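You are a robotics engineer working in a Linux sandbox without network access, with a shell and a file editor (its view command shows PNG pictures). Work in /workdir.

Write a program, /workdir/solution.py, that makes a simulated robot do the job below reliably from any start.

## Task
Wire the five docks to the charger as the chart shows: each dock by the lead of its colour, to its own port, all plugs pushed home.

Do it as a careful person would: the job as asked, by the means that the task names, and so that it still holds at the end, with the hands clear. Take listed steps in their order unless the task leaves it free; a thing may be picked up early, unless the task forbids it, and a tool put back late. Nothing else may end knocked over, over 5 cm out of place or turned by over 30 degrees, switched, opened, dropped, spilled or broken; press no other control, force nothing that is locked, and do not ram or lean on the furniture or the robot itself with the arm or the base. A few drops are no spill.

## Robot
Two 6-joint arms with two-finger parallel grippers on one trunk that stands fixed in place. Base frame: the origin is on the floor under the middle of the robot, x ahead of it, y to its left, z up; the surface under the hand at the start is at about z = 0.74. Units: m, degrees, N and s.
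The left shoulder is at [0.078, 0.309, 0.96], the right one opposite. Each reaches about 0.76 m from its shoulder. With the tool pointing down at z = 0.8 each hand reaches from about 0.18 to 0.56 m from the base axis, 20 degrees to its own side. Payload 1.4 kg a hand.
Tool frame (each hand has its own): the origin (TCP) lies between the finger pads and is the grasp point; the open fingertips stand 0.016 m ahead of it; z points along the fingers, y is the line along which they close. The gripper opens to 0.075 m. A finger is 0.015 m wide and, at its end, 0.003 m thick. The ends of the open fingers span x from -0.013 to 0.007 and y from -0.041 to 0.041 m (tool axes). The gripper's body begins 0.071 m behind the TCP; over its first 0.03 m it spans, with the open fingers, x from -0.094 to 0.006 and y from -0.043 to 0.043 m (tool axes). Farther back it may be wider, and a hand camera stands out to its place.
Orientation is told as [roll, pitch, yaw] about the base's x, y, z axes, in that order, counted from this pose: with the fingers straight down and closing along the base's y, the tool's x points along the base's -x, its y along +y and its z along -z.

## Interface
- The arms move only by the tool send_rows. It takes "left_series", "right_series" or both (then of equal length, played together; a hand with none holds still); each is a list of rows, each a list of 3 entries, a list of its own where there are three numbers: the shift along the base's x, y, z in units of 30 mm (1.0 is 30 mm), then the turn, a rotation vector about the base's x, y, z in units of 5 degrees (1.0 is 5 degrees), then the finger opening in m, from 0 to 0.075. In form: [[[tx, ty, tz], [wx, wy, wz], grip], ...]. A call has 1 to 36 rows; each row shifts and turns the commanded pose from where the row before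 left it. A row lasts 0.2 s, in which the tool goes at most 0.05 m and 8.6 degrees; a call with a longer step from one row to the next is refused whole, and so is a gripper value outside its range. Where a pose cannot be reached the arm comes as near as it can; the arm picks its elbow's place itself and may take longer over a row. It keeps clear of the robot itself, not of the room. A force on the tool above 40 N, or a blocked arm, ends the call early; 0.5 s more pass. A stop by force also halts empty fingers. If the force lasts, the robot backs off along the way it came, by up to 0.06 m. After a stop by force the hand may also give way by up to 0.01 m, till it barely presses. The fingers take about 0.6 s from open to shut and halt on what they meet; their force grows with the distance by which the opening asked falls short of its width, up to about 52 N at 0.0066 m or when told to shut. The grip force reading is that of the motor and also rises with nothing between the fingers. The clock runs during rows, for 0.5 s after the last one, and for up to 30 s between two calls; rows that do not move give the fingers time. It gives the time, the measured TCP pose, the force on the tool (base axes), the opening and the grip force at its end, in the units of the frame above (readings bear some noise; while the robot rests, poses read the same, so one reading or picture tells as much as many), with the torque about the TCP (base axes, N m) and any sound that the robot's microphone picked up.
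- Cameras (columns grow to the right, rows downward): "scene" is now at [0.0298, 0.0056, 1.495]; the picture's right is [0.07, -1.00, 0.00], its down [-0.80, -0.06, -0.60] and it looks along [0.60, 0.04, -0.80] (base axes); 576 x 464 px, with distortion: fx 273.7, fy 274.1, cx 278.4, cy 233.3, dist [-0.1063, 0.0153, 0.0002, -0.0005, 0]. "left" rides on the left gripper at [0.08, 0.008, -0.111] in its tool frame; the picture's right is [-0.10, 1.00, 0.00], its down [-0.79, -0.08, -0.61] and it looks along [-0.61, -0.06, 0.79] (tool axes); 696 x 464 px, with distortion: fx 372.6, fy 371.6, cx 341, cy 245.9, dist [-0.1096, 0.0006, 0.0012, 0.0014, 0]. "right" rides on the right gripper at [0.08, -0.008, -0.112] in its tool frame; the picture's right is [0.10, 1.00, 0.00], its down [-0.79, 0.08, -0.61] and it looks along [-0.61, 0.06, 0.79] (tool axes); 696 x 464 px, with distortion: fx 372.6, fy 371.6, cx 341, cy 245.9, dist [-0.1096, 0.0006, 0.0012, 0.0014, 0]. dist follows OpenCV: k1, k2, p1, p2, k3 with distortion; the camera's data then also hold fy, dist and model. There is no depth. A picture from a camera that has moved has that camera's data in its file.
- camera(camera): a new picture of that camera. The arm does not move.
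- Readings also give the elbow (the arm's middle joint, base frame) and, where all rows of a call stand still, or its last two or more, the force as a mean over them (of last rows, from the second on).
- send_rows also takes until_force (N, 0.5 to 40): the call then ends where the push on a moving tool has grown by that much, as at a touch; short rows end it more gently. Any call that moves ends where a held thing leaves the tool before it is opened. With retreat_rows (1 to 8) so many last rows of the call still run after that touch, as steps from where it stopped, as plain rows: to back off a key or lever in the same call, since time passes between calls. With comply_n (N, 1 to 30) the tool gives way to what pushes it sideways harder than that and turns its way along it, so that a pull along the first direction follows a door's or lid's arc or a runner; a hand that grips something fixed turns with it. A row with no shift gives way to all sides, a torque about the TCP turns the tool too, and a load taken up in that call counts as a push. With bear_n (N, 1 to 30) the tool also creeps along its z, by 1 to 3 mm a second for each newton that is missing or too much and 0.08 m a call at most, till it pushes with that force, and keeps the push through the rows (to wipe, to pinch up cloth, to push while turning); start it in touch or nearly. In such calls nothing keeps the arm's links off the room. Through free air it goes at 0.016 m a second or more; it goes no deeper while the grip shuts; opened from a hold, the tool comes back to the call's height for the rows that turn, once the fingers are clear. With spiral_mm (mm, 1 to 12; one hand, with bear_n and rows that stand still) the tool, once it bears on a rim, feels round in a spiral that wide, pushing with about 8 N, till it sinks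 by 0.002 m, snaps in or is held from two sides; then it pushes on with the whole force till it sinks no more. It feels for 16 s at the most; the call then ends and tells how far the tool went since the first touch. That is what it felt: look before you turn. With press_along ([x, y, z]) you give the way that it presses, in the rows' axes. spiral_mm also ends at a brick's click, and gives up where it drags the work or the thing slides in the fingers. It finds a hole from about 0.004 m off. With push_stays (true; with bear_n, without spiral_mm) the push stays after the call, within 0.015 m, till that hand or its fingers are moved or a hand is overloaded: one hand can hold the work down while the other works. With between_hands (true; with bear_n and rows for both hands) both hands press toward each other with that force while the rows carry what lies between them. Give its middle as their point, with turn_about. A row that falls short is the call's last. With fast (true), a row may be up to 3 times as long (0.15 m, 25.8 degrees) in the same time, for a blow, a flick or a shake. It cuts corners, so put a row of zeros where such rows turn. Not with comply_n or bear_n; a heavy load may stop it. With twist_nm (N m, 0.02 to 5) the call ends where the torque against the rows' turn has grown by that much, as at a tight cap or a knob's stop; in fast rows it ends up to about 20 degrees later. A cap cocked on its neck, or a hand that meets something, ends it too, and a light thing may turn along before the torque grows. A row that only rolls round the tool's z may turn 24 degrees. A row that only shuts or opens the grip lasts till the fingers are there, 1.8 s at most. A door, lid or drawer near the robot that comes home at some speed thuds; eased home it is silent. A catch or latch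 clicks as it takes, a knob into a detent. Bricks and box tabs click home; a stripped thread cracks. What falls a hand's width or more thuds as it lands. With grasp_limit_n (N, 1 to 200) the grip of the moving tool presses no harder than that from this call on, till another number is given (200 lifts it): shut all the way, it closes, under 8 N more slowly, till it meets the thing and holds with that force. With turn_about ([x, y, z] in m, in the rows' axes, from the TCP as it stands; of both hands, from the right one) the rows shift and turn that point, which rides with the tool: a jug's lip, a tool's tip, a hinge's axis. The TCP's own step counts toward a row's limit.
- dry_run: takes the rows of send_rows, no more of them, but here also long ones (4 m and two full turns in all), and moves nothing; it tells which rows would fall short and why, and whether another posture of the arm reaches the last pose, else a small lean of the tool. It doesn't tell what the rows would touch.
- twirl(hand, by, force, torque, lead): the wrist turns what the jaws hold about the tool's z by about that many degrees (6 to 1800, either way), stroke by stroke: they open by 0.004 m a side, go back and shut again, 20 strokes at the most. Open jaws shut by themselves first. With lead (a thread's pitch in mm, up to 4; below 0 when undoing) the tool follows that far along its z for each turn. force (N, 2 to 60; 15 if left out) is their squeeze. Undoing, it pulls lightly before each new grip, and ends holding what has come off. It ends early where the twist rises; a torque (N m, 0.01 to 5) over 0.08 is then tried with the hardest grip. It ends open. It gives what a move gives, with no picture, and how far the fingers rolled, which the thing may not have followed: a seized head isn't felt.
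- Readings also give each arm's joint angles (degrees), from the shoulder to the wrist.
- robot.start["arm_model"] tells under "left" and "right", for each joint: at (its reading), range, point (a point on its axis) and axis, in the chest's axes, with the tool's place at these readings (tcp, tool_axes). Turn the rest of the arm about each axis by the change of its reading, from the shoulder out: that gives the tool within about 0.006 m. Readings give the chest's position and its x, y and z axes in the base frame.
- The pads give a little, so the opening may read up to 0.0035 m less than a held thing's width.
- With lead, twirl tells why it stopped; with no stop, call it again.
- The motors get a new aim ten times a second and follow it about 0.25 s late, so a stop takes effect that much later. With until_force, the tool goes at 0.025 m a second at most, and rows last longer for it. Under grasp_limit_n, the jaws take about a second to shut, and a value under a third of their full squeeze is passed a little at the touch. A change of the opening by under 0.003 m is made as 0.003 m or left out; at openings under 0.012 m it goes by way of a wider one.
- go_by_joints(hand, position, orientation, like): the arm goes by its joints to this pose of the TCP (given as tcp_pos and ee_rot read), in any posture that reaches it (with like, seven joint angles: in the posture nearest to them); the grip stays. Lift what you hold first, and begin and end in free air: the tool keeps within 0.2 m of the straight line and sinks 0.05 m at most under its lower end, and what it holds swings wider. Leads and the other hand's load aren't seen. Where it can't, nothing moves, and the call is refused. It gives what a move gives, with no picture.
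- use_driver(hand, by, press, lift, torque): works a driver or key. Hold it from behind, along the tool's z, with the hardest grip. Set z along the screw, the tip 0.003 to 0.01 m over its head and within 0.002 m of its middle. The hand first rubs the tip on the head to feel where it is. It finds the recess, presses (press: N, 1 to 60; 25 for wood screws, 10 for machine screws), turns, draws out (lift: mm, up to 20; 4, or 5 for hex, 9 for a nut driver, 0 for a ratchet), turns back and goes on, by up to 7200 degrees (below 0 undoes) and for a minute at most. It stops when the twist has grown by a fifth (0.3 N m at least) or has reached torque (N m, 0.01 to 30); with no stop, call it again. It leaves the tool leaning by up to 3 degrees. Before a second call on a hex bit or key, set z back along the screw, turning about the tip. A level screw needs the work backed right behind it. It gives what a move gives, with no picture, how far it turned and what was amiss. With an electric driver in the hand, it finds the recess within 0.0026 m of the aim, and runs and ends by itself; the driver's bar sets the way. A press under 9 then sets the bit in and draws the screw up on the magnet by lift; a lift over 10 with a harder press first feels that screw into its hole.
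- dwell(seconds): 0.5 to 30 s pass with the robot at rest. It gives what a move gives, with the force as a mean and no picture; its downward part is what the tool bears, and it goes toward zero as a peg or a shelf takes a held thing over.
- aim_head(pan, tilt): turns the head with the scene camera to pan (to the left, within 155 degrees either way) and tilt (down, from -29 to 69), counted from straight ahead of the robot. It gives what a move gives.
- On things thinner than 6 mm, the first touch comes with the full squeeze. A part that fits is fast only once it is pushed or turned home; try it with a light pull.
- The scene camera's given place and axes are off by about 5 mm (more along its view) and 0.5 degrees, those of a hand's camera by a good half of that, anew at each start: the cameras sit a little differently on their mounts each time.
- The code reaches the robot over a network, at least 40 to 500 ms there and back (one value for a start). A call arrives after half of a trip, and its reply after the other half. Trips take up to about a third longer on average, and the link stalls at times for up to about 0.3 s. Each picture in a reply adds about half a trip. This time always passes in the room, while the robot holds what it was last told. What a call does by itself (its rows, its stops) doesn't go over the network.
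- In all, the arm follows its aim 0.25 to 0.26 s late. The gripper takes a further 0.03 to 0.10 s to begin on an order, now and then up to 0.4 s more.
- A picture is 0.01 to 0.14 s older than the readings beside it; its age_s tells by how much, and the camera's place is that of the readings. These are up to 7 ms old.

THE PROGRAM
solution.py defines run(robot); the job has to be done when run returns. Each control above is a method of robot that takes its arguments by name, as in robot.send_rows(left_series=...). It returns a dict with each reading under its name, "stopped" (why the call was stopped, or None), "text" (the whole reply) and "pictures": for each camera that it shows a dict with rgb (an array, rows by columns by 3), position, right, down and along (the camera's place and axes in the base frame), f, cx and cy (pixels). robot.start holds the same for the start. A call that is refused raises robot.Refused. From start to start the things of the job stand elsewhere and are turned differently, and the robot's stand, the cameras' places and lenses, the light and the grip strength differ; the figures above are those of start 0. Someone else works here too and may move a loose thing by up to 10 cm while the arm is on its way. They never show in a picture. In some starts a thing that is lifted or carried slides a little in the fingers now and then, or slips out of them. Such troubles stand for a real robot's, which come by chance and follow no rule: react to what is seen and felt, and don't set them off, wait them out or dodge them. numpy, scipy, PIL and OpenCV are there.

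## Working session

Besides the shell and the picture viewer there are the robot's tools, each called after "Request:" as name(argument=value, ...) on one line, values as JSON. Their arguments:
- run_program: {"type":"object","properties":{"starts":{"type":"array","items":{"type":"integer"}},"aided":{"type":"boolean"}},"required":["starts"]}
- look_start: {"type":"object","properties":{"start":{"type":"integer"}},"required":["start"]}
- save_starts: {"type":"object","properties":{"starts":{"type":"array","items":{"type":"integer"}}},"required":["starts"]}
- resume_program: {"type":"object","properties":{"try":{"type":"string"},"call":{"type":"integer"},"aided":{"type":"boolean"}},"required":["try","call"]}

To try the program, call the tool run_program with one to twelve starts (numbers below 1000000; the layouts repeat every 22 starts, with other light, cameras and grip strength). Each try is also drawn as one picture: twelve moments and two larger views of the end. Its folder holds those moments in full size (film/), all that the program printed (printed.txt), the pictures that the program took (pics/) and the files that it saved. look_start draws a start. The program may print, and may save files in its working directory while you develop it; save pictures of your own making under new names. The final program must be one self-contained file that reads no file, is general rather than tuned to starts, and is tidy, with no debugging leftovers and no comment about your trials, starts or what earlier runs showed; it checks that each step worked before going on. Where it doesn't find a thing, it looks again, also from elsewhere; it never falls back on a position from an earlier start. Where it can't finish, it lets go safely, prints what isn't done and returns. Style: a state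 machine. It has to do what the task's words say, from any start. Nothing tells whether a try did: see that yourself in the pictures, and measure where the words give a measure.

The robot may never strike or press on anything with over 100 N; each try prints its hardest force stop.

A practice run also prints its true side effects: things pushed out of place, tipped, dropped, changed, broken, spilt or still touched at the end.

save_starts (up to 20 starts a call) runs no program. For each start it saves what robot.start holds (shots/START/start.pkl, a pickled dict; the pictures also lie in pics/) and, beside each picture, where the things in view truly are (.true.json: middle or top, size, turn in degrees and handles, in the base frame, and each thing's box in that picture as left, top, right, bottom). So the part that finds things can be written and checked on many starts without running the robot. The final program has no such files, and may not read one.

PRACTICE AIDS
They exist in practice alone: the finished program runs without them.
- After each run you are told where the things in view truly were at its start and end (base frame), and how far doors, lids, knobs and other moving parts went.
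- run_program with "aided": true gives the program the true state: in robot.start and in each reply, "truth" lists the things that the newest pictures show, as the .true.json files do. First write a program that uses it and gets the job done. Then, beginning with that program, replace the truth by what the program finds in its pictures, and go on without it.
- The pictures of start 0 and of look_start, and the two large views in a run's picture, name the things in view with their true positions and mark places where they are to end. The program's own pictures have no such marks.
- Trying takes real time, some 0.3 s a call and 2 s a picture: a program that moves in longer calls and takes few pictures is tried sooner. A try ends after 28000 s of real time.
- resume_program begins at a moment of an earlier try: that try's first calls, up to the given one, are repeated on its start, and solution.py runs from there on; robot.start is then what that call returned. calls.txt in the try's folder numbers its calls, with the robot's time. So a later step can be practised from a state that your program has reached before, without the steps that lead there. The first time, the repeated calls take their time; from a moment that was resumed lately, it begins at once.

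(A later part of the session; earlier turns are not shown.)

```bash
cd /workdir && cat tmp/ps.py && cat src/p7_job.py
```

```text
# ps.py RUN LO HI which COLS : sheet of saved pics
import sys,glob,re,cv2,numpy as np
run,lo,hi,which,cols=sys.argv[1],int(sys.argv[2]),int(sys.argv[3]),sys.argv[4],int(sys.argv[5])
fs=sorted((int(re.search(r'pics/(\d+)_',f).group(1)),f) for f in glob.glob(f'/workdir/runs/{run}/pics/*.png'))
ims=[]
for n,f in fs:
    if lo<=n<=hi and any(w in f.split('/')[-1] for w in which.split(',')):
        im=cv2.imread(f)
        if 'scene' in f: im=cv2.resize(im[190:370],None,fx=1.5,fy=1.5,interpolation=cv2.INTER_CUBIC)
        else: im=cv2.resize(im,None,fx=0.62,fy=0.62,interpolation=cv2.INTER_AREA)
        cv2.putText(im,f.split('/')[-1],(4,16),0,0.5,(0,255,255),1); ims.append(im)
h=max(i.shape[0] for i in ims); w=max(i.shape[1] for i in ims)
rows=(len(ims)+cols-1)//cols; S=np.zeros((rows*h,cols*w,3),np.uint8)
for k,i in enumerate(ims): S[k//cols*h:k//cols*h+i.shape[0],k%cols*w:k%cols*w+i.shape[1]]=i
cv2.imwrite('/workdir/tmp/a.png',S); print(len(ims),S.shape)


# ----------------------------------------------------------------------------
# The job as a state machine: each state does one step, checks it and names the next.
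#
# Cords that hook each other pull plugs out, so the work goes in this order: the dock
# plugs of the leads that lie the right way round; then the leads that lie the wrong
# way round are drawn out lengthwise to their docks' side; then the charger plugs of
# the former; last the latter, one whole lead at a time.
# ----------------------------------------------------------------------------

HEAD_POSES = [(0, 54), (18, 50), (-18, 50), (8, 44), (-8, 58)]
SURVEY_POSES = [(0, 28, 0, 0.24), (24, 36, -13, 0.21), (-24, 36, 13, 0.21), (0, 42, 0, 0.19)]
LOOK_POSES = [(0, 0, 0, 0.2), (0, 12, 0, 0.2), (0, -12, 0, 0.2), (30, 0, 0, 0.2), (-30, 0, 0, 0.2),
              (0, 24, 0, 0.21), (0, 12, 0, 0.26), (0, 28, 0, 0.28), (0, 0, 0, 0.33), (0, 12, 0, 0.4)]
CHART_POSES = [(-28, 45, 0, 0.5), (-15, 50, 0, 0.5), (-38, 50, 0, 0.5), (0, 50, 0, 0.52), (15, 50, 0, 0.5)]
STROKES = [(18, 3), (25, 0), (29, 0), (33, 0), (22, 4), (36, 0)]    # newtons of push, degrees of rocking
PULLS = [8, 14, 20, 26, 32]                     # newtons
AIM_HEIGHTS = [0.0008, 0.0023, -0.0007, 0.0008]
NOSE_UP = {"flat": DEG, "small": -DEG}          # a flat plug jams when its nose droops
TOW = 0.475                                     # how far past its port a crossed lead's plug is drawn
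SKIM = 0.015                                    # a cord that is pushed back from higher up kinks and twists
HANG = 0.54                                     # a lead hangs free from a hand this far above the table
PROUD = 0.002                                   # a plug that stands out farther is not home
MOST_TRIES, MOST_RESEATS, MOST_SETBACKS = 30, 6, 70


class End:
    """One end of a lead and the socket it belongs in."""

    def __init__(self, lead, kind, socket, name):
        self.lead, self.kind, self.socket, self.name = lead, kind, socket, name
        self.other = self.plug = None
        self.seated = self.snapped = self.doubted = self.waiting = self.overboard = False
        self.crossed = self.told_apart = self.seen = self.tug_failed = self.on_side = False
        self.tries = self.fumbles = self.reseats = self.tows = self.tips = 0
        self.roll = 0.0
        self.stages, self.tugs = [], []

    @property
    def home(self):
        width, thick = (THICK, WIDTH[self.kind]) if self.on_side else (WIDTH[self.kind], THICK)
        return Plug(self.socket.point - EX * BODY / 2, 0, width, thick=thick)

    @property
    def place(self):
        return self.home.centre if self.seated or self.plug is None else self.plug.centre

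    @property
    def span(self):
        """From this end's socket to the other's."""
        return self.other.socket.point - self.socket.point

    @property
    def lean(self):
        """The hand's roll for taking the plug by its sides."""
        return np.clip(self.roll, -MOST_LEAN, MOST_LEAN)

    @property
    def needs_tipping(self):
        return abs(self.roll - self.lean) > 20 * DEG

    @property
    def needs_tow(self):
        return (self.crossed and not self.socket.in_dock and not self.other.seated and self.tows < 4
                and (self.place - self.socket.point)[1] * np.sign(self.span[1]) < TOW - 0.08)

    def swap(self, plug):
        """What was taken for this end is the lead's other one."""
        self.plug, self.other.plug = self.other.plug, plug

    def rank(self):
        if self.overboard:
            step = -1, self.other.seated
        elif self.needs_tow:
            step = 1, length(self.span)
        elif self.crossed:
            step = 3, -length(self.span), not self.socket.in_dock
        elif self.socket.in_dock:
            step = 0, -length(self.span)
        else:
            step = 2 if self.other.seated else 4, -self.place[1] * np.sign(self.span[1])
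        return self.tries > MOST_TRIES / 2, step[0] > 2, self.waiting and step[0] < 3, *step


class Wiring:
    def __init__(self, robot):
        self.robot = robot
        self.arms = [Arm(robot, side) for side in SIDES]
        self.fixtures, self.ends = [], []
        self.end = self.grip = self.hold = self.taken = self.head_pose = None
        self.looks = self.setbacks = self.tip_sense = 0
        self.inspected = self.towing = False
        self.troubles = Setback, robot.Refused, ValueError, IndexError, cv2.error

    def run(self):
        state = self.find_layout
        while state:
            try:
                state = state()
            except self.troubles as trouble:
                print(f"{state.__name__}: {trouble}")
                self.setbacks += 1
                state = self.recover if self.setbacks < MOST_SETBACKS else self.finish

    # -- helpers

    def fixed(self):
        return self.fixtures + [box(end.socket.point, [-0.04, -0.009, -0.006], [0, 0.009, 0.006])
                                for end in self.ends if end.seated]

    def obstacles(self, arm):
        return self.fixed() + [box(other.pose[0], [-0.14, -0.09, -0.02], [0.11, 0.09, 0.3])
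                               for other in self.arms if other is not arm]

    def go(self, arm, pose, cruise=CRUISE, needed=True):
        """Takes a hand to a pose; tells if there was a way."""
        anchor = self.end.other.place if self.taken and self.end.other.seated else None
        way = route(arm, pose, self.obstacles(arm), anchor, cruise)
        if way:
            arm.travel(*way)
            arm.settle()
        elif needed:
            raise Setback(f"the {arm.side} hand finds no clear way")
        return bool(way)

    def park(self, but=None):
        for arm in self.arms:
            place = np.array([0.22, 0.5 * np.sign(arm.linkage.base[1]), 1.0])
            if arm is not but and length(arm.pose[0] - place) > 0.02:
                self.go(arm, (place, tool_axes(0, 0)))

    def nearest_first(self, point):
        return sorted(self.arms, key=lambda arm: abs(arm.linkage.base[1] - point[1]))

    def head_view(self, number):
        pan, tilt = pose = HEAD_POSES[number % len(HEAD_POSES)]
        if pose != self.head_pose:
            self.robot.aim_head(pan=pan, tilt=tilt)
            self.head_pose = pose
        return View(self.robot.camera(camera="scene")["pictures"]["scene"])

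    def views_of(self, point, arms, poses, most):
        """Hand views of a point, from the first few poses of each arm that have room."""
        for arm in arms:
            origin, camera = arm.camera_in_tool()
            left = most
            for yaw, pitch, roll, distance in poses:
                axes = tool_axes(yaw * DEG, pitch * DEG, roll * DEG)
                tcp = point - axes @ (origin + distance * camera @ [0, -np.sin(17 * DEG), np.cos(17 * DEG)])
                if left and room(arm, tcp, axes, arm.grip, self.fixed()) > 0.026:
                    self.park(but=arm)
                    if self.go(arm, (tcp, axes), needed=False):
                        left -= 1
                        yield arm.look()

    def socket_shift(self, view, socket):
        """How far a socket shows from where the arm's model has it."""
        near = [other for other in self.survey.sockets
                if other.in_dock == socket.in_dock and length(other.point - socket.point) < 0.04]
        shift, score = face_shift(view, near, self.eyes[view.arm].masks(view).max(-1).astype(np.float32))
        if score < 0.3:
            raise Setback("the socket does not show")
        return shift

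    # -- states: finding things

    def find_layout(self):
        self.park()
        self.looks += 1
        head = self.head_view(self.looks - 1)
        charger, docks, white = find_fixtures(head)
        self.chart = find_chart(head, white)
        self.survey = Survey(self.arms, head, charger, docks)
        self.fixtures = fixture_boxes(self.survey.feet)
        self.eyes = {"head": Eye(white, table_tint(head)[0])}
        return self.measure_sockets

    def survey_with(self, arm):
        """Shows a hand's camera the charger and the docks on its side, each from several places."""
        survey, views = self.survey, []
        docks = sorted(survey.docks, key=lambda dock: abs(dock.point[1] - arm.linkage.base[1]))
        docks = [dock for dock in docks if dock is docks[0] or dock.point[1] * arm.linkage.base[1] > 0]
        for target in docks + [survey.ports[COUNT // 2]]:
            group = [target] if target.in_dock else survey.ports
            for yaw, pitch, roll, distance in SURVEY_POSES:
                poses = [(yaw * share, pitch - lower, roll, distance + more)
                         for more in (0, 0.025, 0.05) for share in (1, 0.6, 0.3) for lower in (0, 8, 16, 24)]
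                for view in self.views_of(target.point, [arm], poses, 1):
                    reach = 0.015 if not target.in_dock else 0.025 if len(views) > 1 else 0.042
                    if survey.sight(arm, view, group, reach):
                        views.append(view)
                        survey.fit()
                        survey.sight(arm, view, [dock for dock in survey.docks if dock not in group], 0.008)
                        self.fixtures = fixture_boxes(survey.feet)
        if len(views) < 4:
            raise Setback(f"the {arm.side} hand sees too few sockets")
        survey.find_fingertips(arm, views)
        faces = [view.sample(view.rgb, face_grid(dock.point - EZ * 0.008, 0.02, 0.008, 0))
                 for dock in survey.docks for owner, view, _ in dock.sightings if owner is arm]
        self.eyes[arm] = Eye(np.median(tint(faces), (0, 1, 2)), table_tint(*views)[0])

    def measure_sockets(self):
        survey = self.survey
        for arm in self.arms:
            self.survey_with(arm)
        self.park()
        survey.fit()
        if min(len(socket.sightings) for socket in survey.sockets) < 2:
            raise Setback("a socket was not found")
        for socket in survey.sockets:
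            socket.learn_face()
        self.fixtures = fixture_boxes(survey.feet)
        self.planner = Planner(self.arms, self.fixtures)
        return self.read_chart

    def read_chart(self):
        """Reads the chart from the head and, where something hides part of it, also from the hands."""
        survey, columns = self.survey, [(None, 0)] * 3
        from_hands = self.views_of(self.chart[145, 240], self.arms, CHART_POSES, 3)
        for view in itertools.chain([survey.head], from_hands):
            rows = chart_rows(view, self.chart)
            if rows:
                read = map(best_match, chart_scores(rows, survey.docks, survey.ports))
                columns = [max(both, key=lambda match: match[1]) for both in zip(columns, read)]
            matches, margins = zip(*columns)
            if min(margins) > 0.2:
                break
        if min(margins) < 0.13:
            raise Setback("the chart cannot be read")
        for lead, dock, port in sorted(zip(*matches)):
            name = list(PALETTE)[lead]
            print(f"chart: the {name} lead joins dock {dock + 1} and port {port + 1}, from the left")
            flat = End(lead, "flat", survey.ports[port], f"the {name} lead's charger plug")
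            small = End(lead, "small", survey.docks[dock], f"the {name} lead's dock plug")
            flat.other, small.other = small, flat
            self.ends += [flat, small]
        return self.choose

    def follow_cord(self, end):
        """Places a plug that does not show by where its cord runs."""
        point = self.table.free_end(end.lead, end.plug and end.place, end.other.place)
        if point is not None:
            end.plug = Plug(point, bearing(point - end.other.place), WIDTH[end.kind])
            end.overboard = self.table.margin(point) < BRINK

    def follow_lead(self, flat, small):
        """Tells from the head's view which of a lead's loose plugs now lies where."""
        def cost(plugs):
            moved = sum(0.4 if new is None else 0 if end.plug is None else min(length(new.centre - end.place), 0.35)
                        for end, new in zip(loose, plugs))
            both = len(plugs) == 2 and None not in plugs
            return moved + 0.05 * sum(map(seen.index, plugs)) + (0.1 * (plugs[0].width < plugs[1].width) if both else 0)

        loose = [end for end in (flat, small) if not end.seated]
        seen = self.table.plugs[flat.lead] + [None, None]
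        plugs = min(itertools.permutations(seen, len(loose)), key=cost)
        for end, plug in sorted(zip(loose, plugs), key=lambda pair: pair[1] is None):
            end.plug, end.overboard = plug or end.plug, False
            if plug is None:
                self.follow_cord(end)
        if len(loose) == 2 and flat.plug and small.plug:
            flat.crossed = small.crossed = (small.place - flat.place) @ flat.span < 0

    def choose(self):
        """Looks the table over and picks the plug to deal with next."""
        self.park()
        for arm in self.arms:
            if any("pop" in sound for sound in arm.heard):
                for end in self.ends:
                    end.doubted |= end.seated
            arm.heard.clear()
        if any(end.doubted for end in self.ends):
            return self.inspect
        self.table = Tabletop(self.survey.place_head(self.head_view(0)), self.eyes["head"], self.fixed())
        for flat, small in zip(self.ends[::2], self.ends[1::2]):
            self.follow_lead(flat, small)
        return self.take_next

    def take_next(self):
        ends = [end for end in self.ends if not end.seated and end.tries < MOST_TRIES]
        if ends:
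            self.end, self.inspected = min(ends, key=End.rank), False
            self.towing = self.end.needs_tow
            return self.locate
        if self.inspected:
            return self.finish
        for end in self.ends:
            end.doubted = end.seated
        self.inspected = True
        return self.inspect

    def spot(self, view, near, reach):
        """Notes the loose plugs of the lead at hand that a view shows; tells if the wanted one is there."""
< truncated lines 310-581 >
...back(f"no piece of the cord of {end.name} can be taken")
        end.tugs.append(piece.centre)
        arm = grip.arm
        self.park(but=arm)
        arm.grip = piece.width + SPREAD
        tcp, axes = grip.pose(piece.centre, piece.yaw)
        self.go(arm, (tcp + EZ * HOVER, axes))
        self.descend(arm, tcp, axes)
        if not 0.001 < arm.width < 0.006:
            raise Setback(f"the fingers closed to {arm.width} m on the cord of {end.name}")
        self.hold, self.taken = None, (arm, tcp, axes)
        self.lift(SKIM)
        tcp, axes = grip.pose(stage.centre, stage.yaw)
        if self.dangles():
            self.haul(arm, tcp, axes)
        self.put_down(arm, tcp, axes, low=True)
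        end.fumbles, end.tug_failed = 0, False
        return self.choose

    # -- states: plugging in

    def see_hold(self):
        """Looks how the plug sits in the hand; gives the view."""
        arm = self.grip.arm
        view = arm.look()
        if arm.width < 0.008 or self.hold.refit(view, self.eyes[arm], self.end.lead) > 0.35:
            raise Setback(f"{self.end.name} is not in the hand as it should be")
        return view

    def facing(self, tip):
        """The tool's pose that holds the plug straight with its tip at a point."""
        axes = tool_axes(0, np.clip(self.hold.pitch + NOSE_UP[self.end.kind], *PITCH_RANGE))
        return tip - self.hold.plug((np.zeros(3), axes)).tip, axes

    def back_off(self, arm, tcp, axes, most):
        """How far, up to some most, the hand has room to draw back from a pose."""
        backs = np.arange(most, 0.005, -0.003)
        clear = room(arm, tcp - np.outer(backs[:-1] + 0.005, EX), axes, 0.02, self.fixtures) > 0
        return backs[np.argmax(np.r_[clear, True])]

    def carry(self):
        end, arm = self.end, self.grip.arm
        tcp, axes = self.facing(end.socket.point)
        back = self.back_off(arm, tcp, axes, 0.043)
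        goal = tcp - EX * 0.7 * back + EZ * 0.008
        if end.crossed and end.other.seated:
            high = (goal + end.other.place) / 2 * [1, 1, 0] - EX * 0.11 + EZ * (TABLE + 0.22)
            if room(arm, high, axes, 0.02, self.obstacles(arm)) > 0.02:
                self.go(arm, (high, axes), needed=False)
        if back < 0.035 and self.go(arm, (goal + EZ * 0.07, axes), needed=False):
            arm.move((goal, axes), step=0.012)  # a narrow gap between the socket and the robot's own base
        else:
            self.go(arm, (goal, axes))
        if length(arm.pose[0] - goal) > 0.025:
            raise Setback(f"{end.name} is held back by its cord")
        self.see_hold()
        return self.align

    def miss(self):
        """How far the plug's tip is from the socket across its face, as the hand's camera sees it."""
        socket, view = self.end.socket, self.see_hold()
        tip = view.on_plane(view.project(self.hold.plug(view.tool).tip), 0, socket.point[0])
        return tip - socket.point - self.socket_shift(view, socket) - EZ * AIM_HEIGHTS[self.rounds]

    def align(self):
        """Taps the socket's face with the plug's tip till it lands in the socket's mouth."""
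        arm, point = self.grip.arm, self.end.socket.point
        if not self.rounds:
            self.aim = self.facing(point)
        (tcp, axes), before = self.aim, 0
        back = self.back_off(arm, tcp, axes, 0.02)
        # Straight ahead of the shoulder the base joint hardly turns on the way in, and would
        # stick anywhere within its friction: a swerve brings it there always from one side.
        base = arm.joints_for(tcp, axes)[0][0]
        swerve = EY * 0.011 * np.sign(base) * (abs(base) < 20 * DEG)
        for tap in range(14):
            arm.move((tcp - EX * back, axes), (tcp - EX * back + swerve, axes), (tcp - EX * back, axes),
                     step=0.007 if swerve.any() else 0.012, free=False)
            arm.travel(np.linspace(tcp - EX * back * 0.8, tcp + EX * 0.002, 6), np.array([axes] * 6),
                       force=(np.outer([0, 0, 0, 0, 1, 2.5], EX), point), hold=3)
            miss = self.miss()
            if abs(self.hold.pitch - np.clip(self.hold.pitch, *PITCH_RANGE)) > 3 * DEG and tap:
                raise Setback(f"{self.end.name} sits askew in the hand")
            askew = length(spin_between(self.facing(point)[1], axes))
            if abs(miss).max() < 0.001 + 0.00005 * tap and askew < (2 + 0.2 * tap) * DEG:
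                self.aim = tcp, axes
                return self.push
            if not tap and not self.rounds:
                short = np.clip(arm.pose[0][0] - tcp[0], -0.005, 0.005)
                miss -= short * (EX + EZ * 0.7 * (short > 0))
            tcp = tcp - miss * np.where(miss * before < 0, 0.6, 1 if abs(miss).max() > 0.003 else 0.7)
            before = miss
            if askew > 1.5 * DEG:
                tcp, axes = self.facing(self.hold.plug((tcp, axes)).tip)
            if length(tcp - self.facing(point)[0]) > 0.025:
                break
        raise Setback(f"{self.end.name} does not come to its socket")

    def stroke(self, force, rocking=0):
        """Pushes the plug along its socket once; gives what was heard."""
        arm, point, heard = self.grip.arm, self.end.socket.point, len(self.grip.arm.heard)
        tcp, axes = self.aim
        held = 6 if rocking else 4
        pushes = np.r_[np.linspace(0.25, 1, 8), np.ones(held), 0.7, 0.4, 0.1, 0] * force
        rocks = turn(1, np.r_[np.zeros(7), np.sin(np.arange(1, held + 1) * np.pi / 3), np.zeros(5)] * rocking * DEG)
        arm.follow(point + rocks @ (tcp - point) + EX * 0.006, rocks @ axes, (np.outer(pushes, EX), point), hold=0)
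        return " ".join(arm.heard[heard:])

    def straighten(self):
        """Swings the aim about the socket's mouth, so that the plug in it comes level."""
        (tcp, axes), point = self.aim, self.end.socket.point
        tilt = self.hold.plug(self.see_hold().tool).tilt
        droop = NOSE_UP[self.end.kind] - tilt
        swing = turn(1, -np.clip(droop, -1.5 * DEG, 2.5 * DEG))
        if abs(droop) < 9 * DEG and PITCH_RANGE[0] < np.arccos(-(swing @ axes)[2, 2]) < PITCH_RANGE[1]:
            self.aim = point + swing @ (tcp - point), swing @ axes

    def push(self):
        """Pushes in strokes of growing force till the plug snaps, then once more to its stop.

        Once its tip is in, the socket bears the plug: it is then never pulled out again.
        """
        arm = self.grip.arm
        mouth = arm.pose[0][0]
        for force, rocking in STROKES:
            if "snap" in self.stroke(force, rocking):
                self.end.snapped = True
                self.stroke(22)
                return self.release
            if not self.taken or arm.pose[0][0] > mouth + 0.0023:
                self.taken = None
                self.straighten()
            elif abs(self.miss()).max() > 0.002:
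                break
        if not self.taken:
            self.end.doubted = True
            return self.release
        self.rounds += 1
        if self.rounds < len(AIM_HEIGHTS):
            return self.align
        raise Setback(f"{self.end.name} does not go into its socket")

    def release(self):
        arm = self.grip.arm
        tcp, axes = arm.pose
        arm.follow(tcp[None], axes[None], hold=2, free=False)
        self.taken, self.end.seated, self.end.plug = None, True, None
        arm.set_grip(arm.width + 0.012)
        arm.move((tcp + [-0.01, 0, 0.045], axes), step=0.02, free=False)
        arm.settle()
        print(f"{self.end.name} is " + ("in, to be looked at" if self.end.doubted else "home"))
        return self.choose

    # -- states: checks, trouble and the end

    def standing_out(self, view, end):
        """How far a plug stands out from its place in its socket; without end if it is not there."""
        guess = end.home
        try:
            guess.centre += self.socket_shift(view, end.socket)
        except Setback:
            return np.inf
        plug, error = fit_plug(view, self.eyes[view.arm].cover(view, end.lead), guess,
                               [0.003, 0.001, 0, 3 * DEG, 0.0005, 5 * DEG])
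        return guess.centre[0] - plug.centre[0] if error < 0.35 else np.inf

    def inspect(self):
        """Looks at each plug that may or may not be home."""
        for end in sorted(self.ends, key=lambda end: end.socket.point[1]):
            if not end.doubted:
                continue
            outs = []
            for view in self.views_of(end.home.centre, self.nearest_first(end.home.centre), LOOK_POSES[5:], 2):
                outs.append(self.standing_out(view, end))
                for near in self.ends:
                    if near is not end and near.doubted and near.seated and length(near.place - end.place) < 0.1:
                        near.doubted = self.standing_out(view, near) > PROUD / 2
                if outs[0] < PROUD / 2 or len(outs) == 2:
                    break
            out = np.mean([out for out in outs if np.isfinite(out)] or np.inf)
            allowed = 2 * PROUD if end.snapped and end.reseats else PROUD
            end.doubted, end.seated = False, end.seated and out < allowed
            if not end.seated:
                print(f"{end.name} is not home")
                if out < 0.012 and end.reseats < MOST_RESEATS:
                    self.end, end.plug = end, end.home
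                    end.plug.centre[0] -= out
                    return self.reseat
        return self.choose

    def take_in_socket(self):
        """Takes the plug that is in its socket and sets it straight; gives the arm and its pose."""
        end, point = self.end, self.end.socket.point
        self.stage, self.inspected, end.doubted = None, False, True
        self.take(Grip(self.planner.pushers(end.home)[0], PUSH_PITCH), end.plug)
        (arm, tcp, axes), self.taken = self.taken, None
        swing = turn(2, -end.plug.yaw)
        tcp, axes = point + swing @ (tcp - point), swing @ axes
        arm.move((tcp, axes), twist=2 * DEG, free=False)
        return arm, tcp, axes

    def draw_out(self, arm, tcp, axes):
        arm.move((tcp - EX * self.back_off(arm, tcp, axes, 0.03), axes), step=0.005, free=False)
        self.taken = arm, *self.grip.pose((self.end.home.centre - EX * 0.05) * [1, 1, 0] + EZ * LYING, 0)

    def reseat(self):
        """Pushes a plug that hangs in its socket home, to be looked at again.

        One that stays stuck is drawn out and put in afresh.
        """
        end = self.end
        end.reseats += 1
        arm, tcp, axes = self.take_in_socket()
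        if end.reseats % 2 or end.snapped:
            self.aim = tcp + EX * (end.socket.point[0] - end.plug.tip[0]), axes
            return self.push
        self.draw_out(arm, tcp, axes)
        self.see_hold()
        return self.align

    def unplug(self):
        """Pulls out the seated plug of a lead whose other one dangles, so as to lift the whole lead by it."""
        self.end.tries += 3
        end = self.end = self.end.other
        end.plug = end.home
        arm, tcp, axes = self.take_in_socket()
        self.aim = tcp - EX * self.back_off(arm, tcp, axes, 0.024), axes
        if not any("pop" in self.stroke(-force) or arm.pose[0][0] < tcp[0] - 0.008 for force in PULLS):
            raise Setback(f"{end.name} does not come out")
        end.seated = end.snapped = False
        self.draw_out(arm, tcp, axes)
        return self.hoist

    def hoist(self):
        """Lifts a lead till it hangs free above a clear spot, from where it is laid down on the way to its socket.

        The hanging plug comes to lie flat if the hand points along that way.
        """
        end, arm, table = self.end, self.grip.arm, self.table
        yaws, ways = np.arange(-60, 61, 15) * DEG, end.home.centre - STAGES
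        highs, axes = STAGES + EZ * HANG + EX * 0.03, tool_axes(yaws, 90 * DEG)
        cost = (abs(length(ways) - 0.38) + 0.5 * length(STAGES - end.other.home.centre)
                + 5 * (0.14 - table.margin(STAGES)).clip(0) + table.hazard(STAGES, HEADINGS, end.lead).min(-1)
                + 5 * (0.08 - gap(STAGES[..., None, :], 0, self.fixed())).clip(0) + 5 * (0.22 - length(ways)).clip(0))
        cost = cost[..., None] + 0.5 * abs(wrap(yaws - bearing(ways)[..., None]))
        cost[room(arm, highs[..., None, :], axes, arm.grip, self.obstacles(arm)) < 0.02] = np.inf
        *spot, yaw = np.unravel_index(cost.argmin(), cost.shape)
        arm.settle()
        self.go(arm, (arm.pose[0] * [1, 1, 0] + EZ * (LYING + HANG), tool_axes(0, 90 * DEG)), needed=False)
        self.go(arm, (highs[tuple(spot)], axes[yaw]), needed=False)
        return self.carry

    def resting_pose(self):
        """Where to set down what a hand holds: a plug nearby, since a cord that is pushed back shoves others."""
        end, (arm, tcp, axes) = self.end, self.taken
        if self.hold:
            centre, across = arm.pose[0] * [1, 1, 0] + EZ * LYING, arm.pose[1][:, 1] * (-1) ** self.grip.flipped
            end.plug = Plug(centre, bearing(across) - np.pi / 2, end.plug.width)
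            choice = self.planner.cheapest([self.grip], end.plug, end.other.place, self.stage_cost(), self.fixed())
            if choice:
                end.plug = choice[1]
                return self.grip.pose(end.plug.centre, end.plug.yaw)
        return tcp, axes

    def let_go(self):
        """Sets down what a hand holds, opens the fingers and lifts the hands off the table."""
        if self.taken and self.taken[0].width > 0.001:
            arm = self.taken[0]
            try:
                tcp, axes = arm.pose
                if length(tcp - self.end.home.centre) < 0.03:
                    arm.move((tcp - EX * self.back_off(arm, tcp, axes, 0.03), axes), step=0.012, free=False)
                if tcp[2] > TABLE + 0.022:
                    arm.settle()
                    self.put_down(arm, *self.resting_pose())
            except self.troubles as trouble:
                print(f"setting down: {trouble}")
        self.taken = None
        for arm in self.arms:
            if arm.grip < 0.005:
                arm.set_grip(arm.width + 0.014)
            if arm.pose[0][2] < TABLE + HOVER:
                arm.rise(0.045)
            arm.settle()

    def recover(self):
        if self.end and any(length(arm.pose[0] - self.end.home.centre) < 0.03 for arm in self.arms):
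            self.end.doubted = True
        self.let_go()
        if self.ends:
            return self.choose
        return self.find_layout if self.looks < 2 * len(HEAD_POSES) else self.finish

    def finish(self):
        try:
            self.let_go()
            self.park()
        except self.troubles as trouble:
            print(f"finish: {trouble}")
        left = [end.name for end in self.ends if not end.seated] if self.ends else ["all the wiring"]
        print("not done: " + ", ".join(left) if left else "all five docks are wired")


def run(robot):
    Wiring(robot).run()
```

```bash
cd /workdir && python3 tmp/ps.py 086_start719 700 720 left,right 3; tail -n 5 runs/086_start719/calls.txt | cut -c1-200; ls runs/086_start719/film | tail -n 5
```

```text
9 (864, 1296, 3)
665 1612.2 s camera
666 1615.2 s send_rows
667 1615.4 s camera
668 1618.6 s send_rows
669 1618.9 s camera
07_1010s.png
08_1232s.png
09_1392s.png
10_1527s.png
11_1619s.png
```

View /workdir/tmp/a.png

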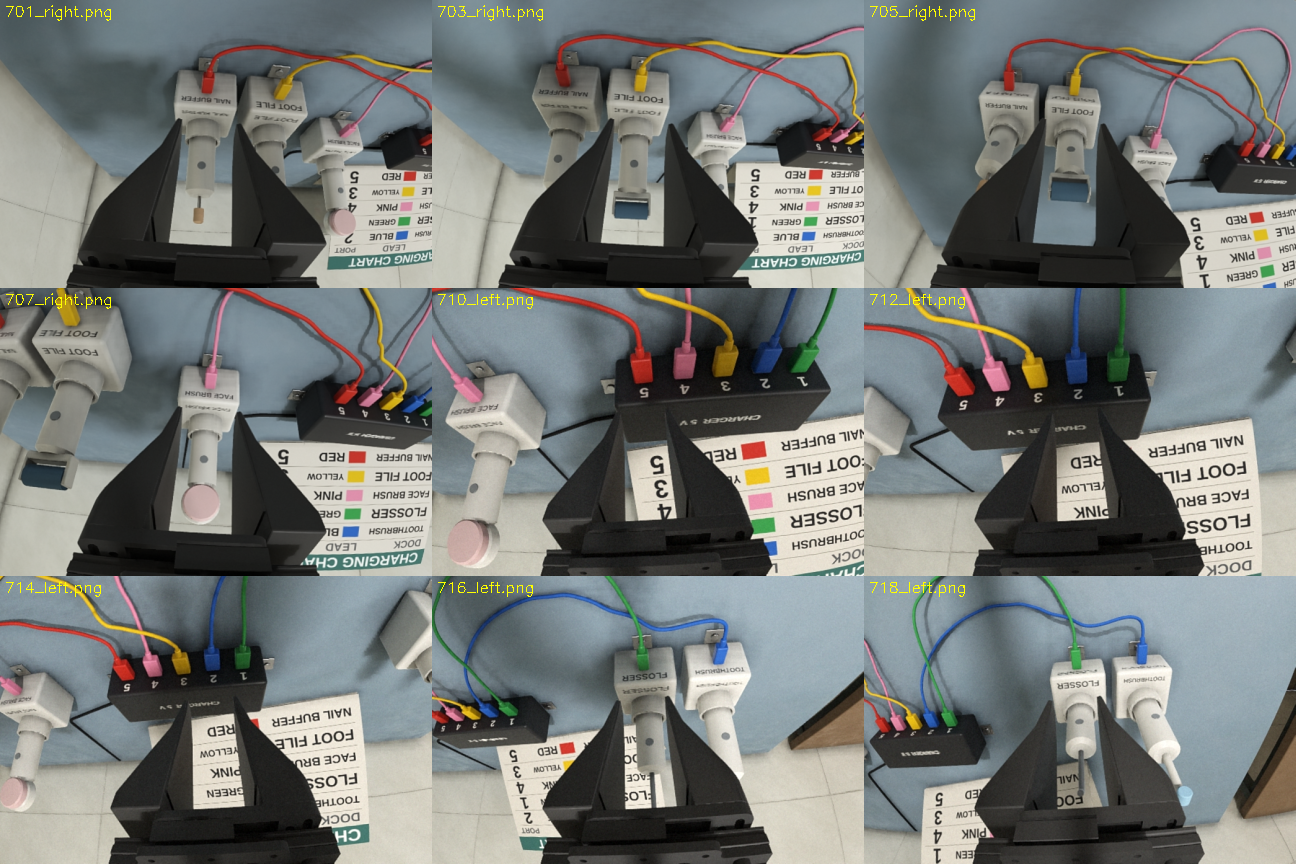

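```bash
cd /workdir && python3 -c "
import cv2,numpy as np
a=cv2.imread('runs/086_start719/pics/712_left.png')[50:200,110:470]
b=cv2.imread('runs/086_start719/pics/710_left.png')[50:200,300:660]
s=np.vstack([a,b]); s=(255*(s/255.)**0.65).astype(np.uint8)
cv2.imwrite('tmp/a.png',cv2.resize(s,None,fx=3.4,fy=3.4,interpolation=cv2.INTER_CUBIC))
"; grep -n "" runs/086_start719/calls.txt | awk '$2>1330 && $2<1440' | cut -c1-120 | head -80
```

```text
546:546 1333.0 s send_rows
547:547 1334.3 s send_rows
548:548 1335.9 s send_rows
549:549 1338.0 s send_rows
550:550 1343.6 s send_rows
551:551 1343.8 s camera
552:552 1348.9 s send_rows
553:553 1349.1 s camera
554:554 1354.1 s send_rows
555:555 1356.2 s send_rows
556:556 1356.5 s camera
557:557 1359.4 s send_rows
558:558 1361.1 s send_rows
559:559 1363.3 s send_rows
560:560 1367.8 s send_rows
561:561 1368.1 s camera
562:562 1370.4 s send_rows
563:563 1373.0 s send_rows
564:564 1373.2 s camera
565:565 1378.6 s send_rows
566:566 1383.1 s send_rows
567:567 1384.5 s send_rows
568:568 1386.0 s send_rows
569:569 1388.2 s send_rows
570:570 1391.6 s send_rows
571:571 1391.8 s camera
572:572 1395.6 s send_rows
573:573 1395.8 s camera
574:574 1399.6 s send_rows
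575:575 1401.7 s send_rows
576:576 1402.0 s camera
577:577 1404.7 s send_rows
578:578 1406.5 s send_rows
579:579 1409.7 s send_rows
580:580 1413.8 s send_rows
581:581 1416.2 s send_rows
582:582 1417.8 s send_rows
583:583 1419.9 s send_rows
584:584 1424.1 s send_rows
585:585 1424.4 s camera
586:586 1428.5 s send_rows
587:587 1430.6 s send_rows
588:588 1430.9 s camera
589:589 1434.2 s send_rows
590:590 1435.9 s send_rows
591:591 1438.3 s send_rows
```

View /workdir/tmp/a.png

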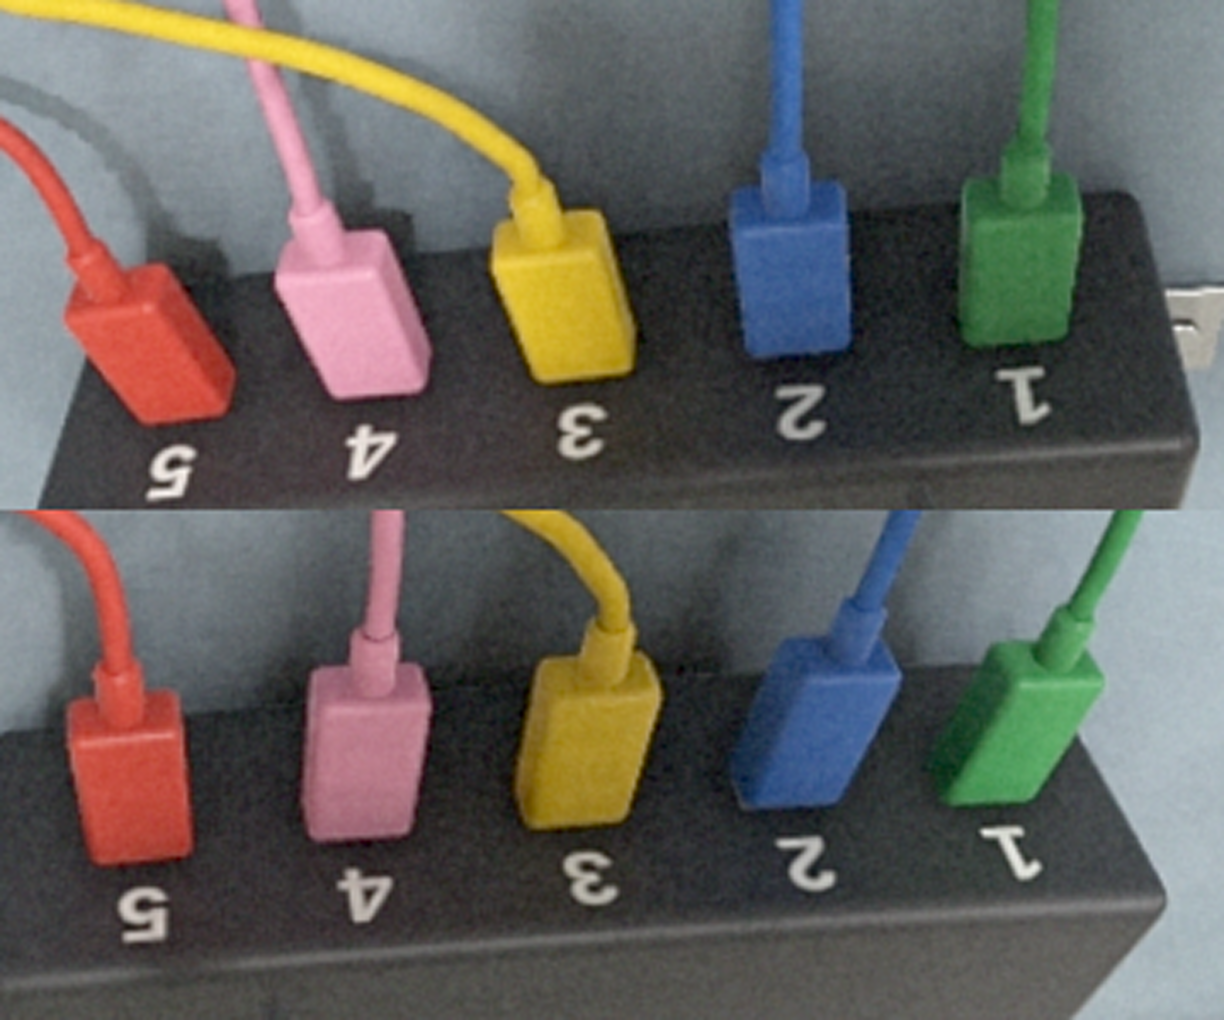

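```bash
cd /workdir && cat build.sh; ls; ls src dev 2>/dev/null; ls tmp | head -150 | tr '\n' ' '
```

```text
#!/bin/bash
cd /workdir
if [ "$1" = final ]; then cat src/p*.py > solution.py; else cat src/p*.py dev/dbg.py dev/hooks.py $1 > solution.py; fi
python3 -m py_compile solution.py
__pycache__
build.sh
dev
pics
runs
shots
solution.py
src
start0
tmp
dev:
a1.py
a10.py
a11.py
a12.py
a13.py
a2.py
a3.py
a4.py
a5.py
a6.py
a7.py
a8.py
a9.py
base.py
brief.py
cal0.py
case.py
cheat.py
data.py
dbg.py
e1.py
e2.py
e3.py
e4.py
e5.py
ed.py
geo.py
hooks.py
kin.py
mkcase.py
mkres.py
peek.py
plot.py
resume.py
sfm.py
sfm2.py
sfm3.py
sfm4.py
sfm5.py
sfm6.py
sfm7.py
sheet.py
survey_only.py
x1.py
x10.py
x11.py
x12.py
x13.py
x14.py
x2.py
x3.py
x4.py
x5.py
x6.py
x7.py
x8.py
x9.py
x_base.py
y1.py
y2.py
y3.py
y4.py
y5.py
z1.py
z2.py

src:
p1_core.py
p2_arm.py
p3_head.py
p4_hand.py
p5_plug.py
p6_plan.py
p7_job.py
a.png b.png bo.py brink.pkl burn.py burn2.py cal0.pkl d1.py d2.py d2.txt d3.py d4.py d5.py depth.py draw.py e.py e1.py e2.py e3.py e4.py ff.py ff2.py ff3.py ff4.py ff5.py ff6.py final_079.py final_086.py heads.py hv.py lay.pkl lg.py o1 o2 ps.py r1.py r2.py r3.py r4.py r5.py r_0.45.pkl r_1.pkl reach.py res.txt s1.py s2.py sc0.png sc1.png sc2.png sc3.png src_029 src_030 src_031 src_035 src_036 src_041 src_048 src_052 src_060 src_061 src_062 src_067 src_073 src_077 src_078 src_086 strips.pkl sun.py sun2.py surv.py t1.py t10.py t2.py t3.py t4.py t5.py t6.py t7.py t8.py t9.py u1.py u2.py u3.py u4.py u5.py u6.py u7.py u8.py v1.py v2.py v3.py v4.py v464.py v464b.py v464c.py v5.py v6.py v7.py v8.py v9.py w1.py w2.py w3.py w4.py w5.py w6.py w7.py w8.py w9.py x1.py x2.py x3.py x4.py x5.py x6.py x7.py x8.py x9.py y1.py 
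```

```bash
cd /workdir && ls runs | sed 's/_start.*//' | sort | uniq -c | tail -n 30 | tr '\n' ' '; echo; grep -il "standing\|stands out\|proud" runs/*/printed.txt | wc -l; grep -ih "standing\|stands out\|proud" runs/*/printed.txt | head -5; tail -n 40 runs/083*/printed.txt 2>/dev/null | tail -n 45 | cut -c1-200
```

```text
     12 052       1 053       1 054       1 055       1 056       1 057       1 058       1 059      12 060      12 061      12 067       1 068       1 069       1 070       1 071      12 072       1 073       1 074      12 075       1 076      12 077      12 078      12 079       8 080       8 081       6 082       8 083       1 084       1 085      12 086 
0
tug: no piece of the cord of the green lead's charger plug can be taken
the pink lead's charger plug is home
the yellow lead's charger plug is home

==> runs/083_start415/printed.txt <==
chart: the blue lead joins dock 1 and port 2, from the left
chart: the green lead joins dock 2 and port 1, from the left
chart: the pink lead joins dock 3 and port 4, from the left
chart: the red lead joins dock 5 and port 5, from the left
chart: the yellow lead joins dock 4 and port 3, from the left
the red lead's dock plug is home
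the red lead's dock plug is in, to be looked at
the yellow lead's dock plug is home
the pink lead's dock plug is home
tug: no piece of the cord of the blue lead's charger plug can be taken
tug: no piece of the cord of the blue lead's charger plug can be taken
tug: no piece of the cord of the blue lead's charger plug can be taken
tug: no piece of the cord of the blue lead's charger plug can be taken
the pink lead's charger plug is home
the red lead's charger plug is home

==> runs/083_start416/printed.txt <==
chart: the blue lead joins dock 1 and port 2, from the left
chart: the green lead joins dock 2 and port 1, from the left
chart: the pink lead joins dock 3 and port 4, from the left
chart: the red lead joins dock 5 and port 5, from the left
chart: the yellow lead joins dock 4 and port 3, from the left
the red lead's dock plug is home
the yellow lead's dock plug is home
the yellow lead's dock plug is in, to be looked at
the pink lead's dock plug is home
grasp: something is in the fingers' way at the yellow lead's charger plug
the yellow lead's charger plug is home

==> runs/083_start418/printed.txt <==
chart: the blue lead joins dock 1 and port 2, from the left
chart: the green lead joins dock 2 and port 1, from the left
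chart: the pink lead joins dock 3 and port 4, from the left
chart: the red lead joins dock 5 and port 5, from the left
chart: the yellow lead joins dock 4 and port 3, from the left
the red lead's dock plug is home
the red lead's dock plug is in, to be looked at
the yellow lead's dock plug is home
the pink lead's dock plug is home
the red lead's charger plug is home
```

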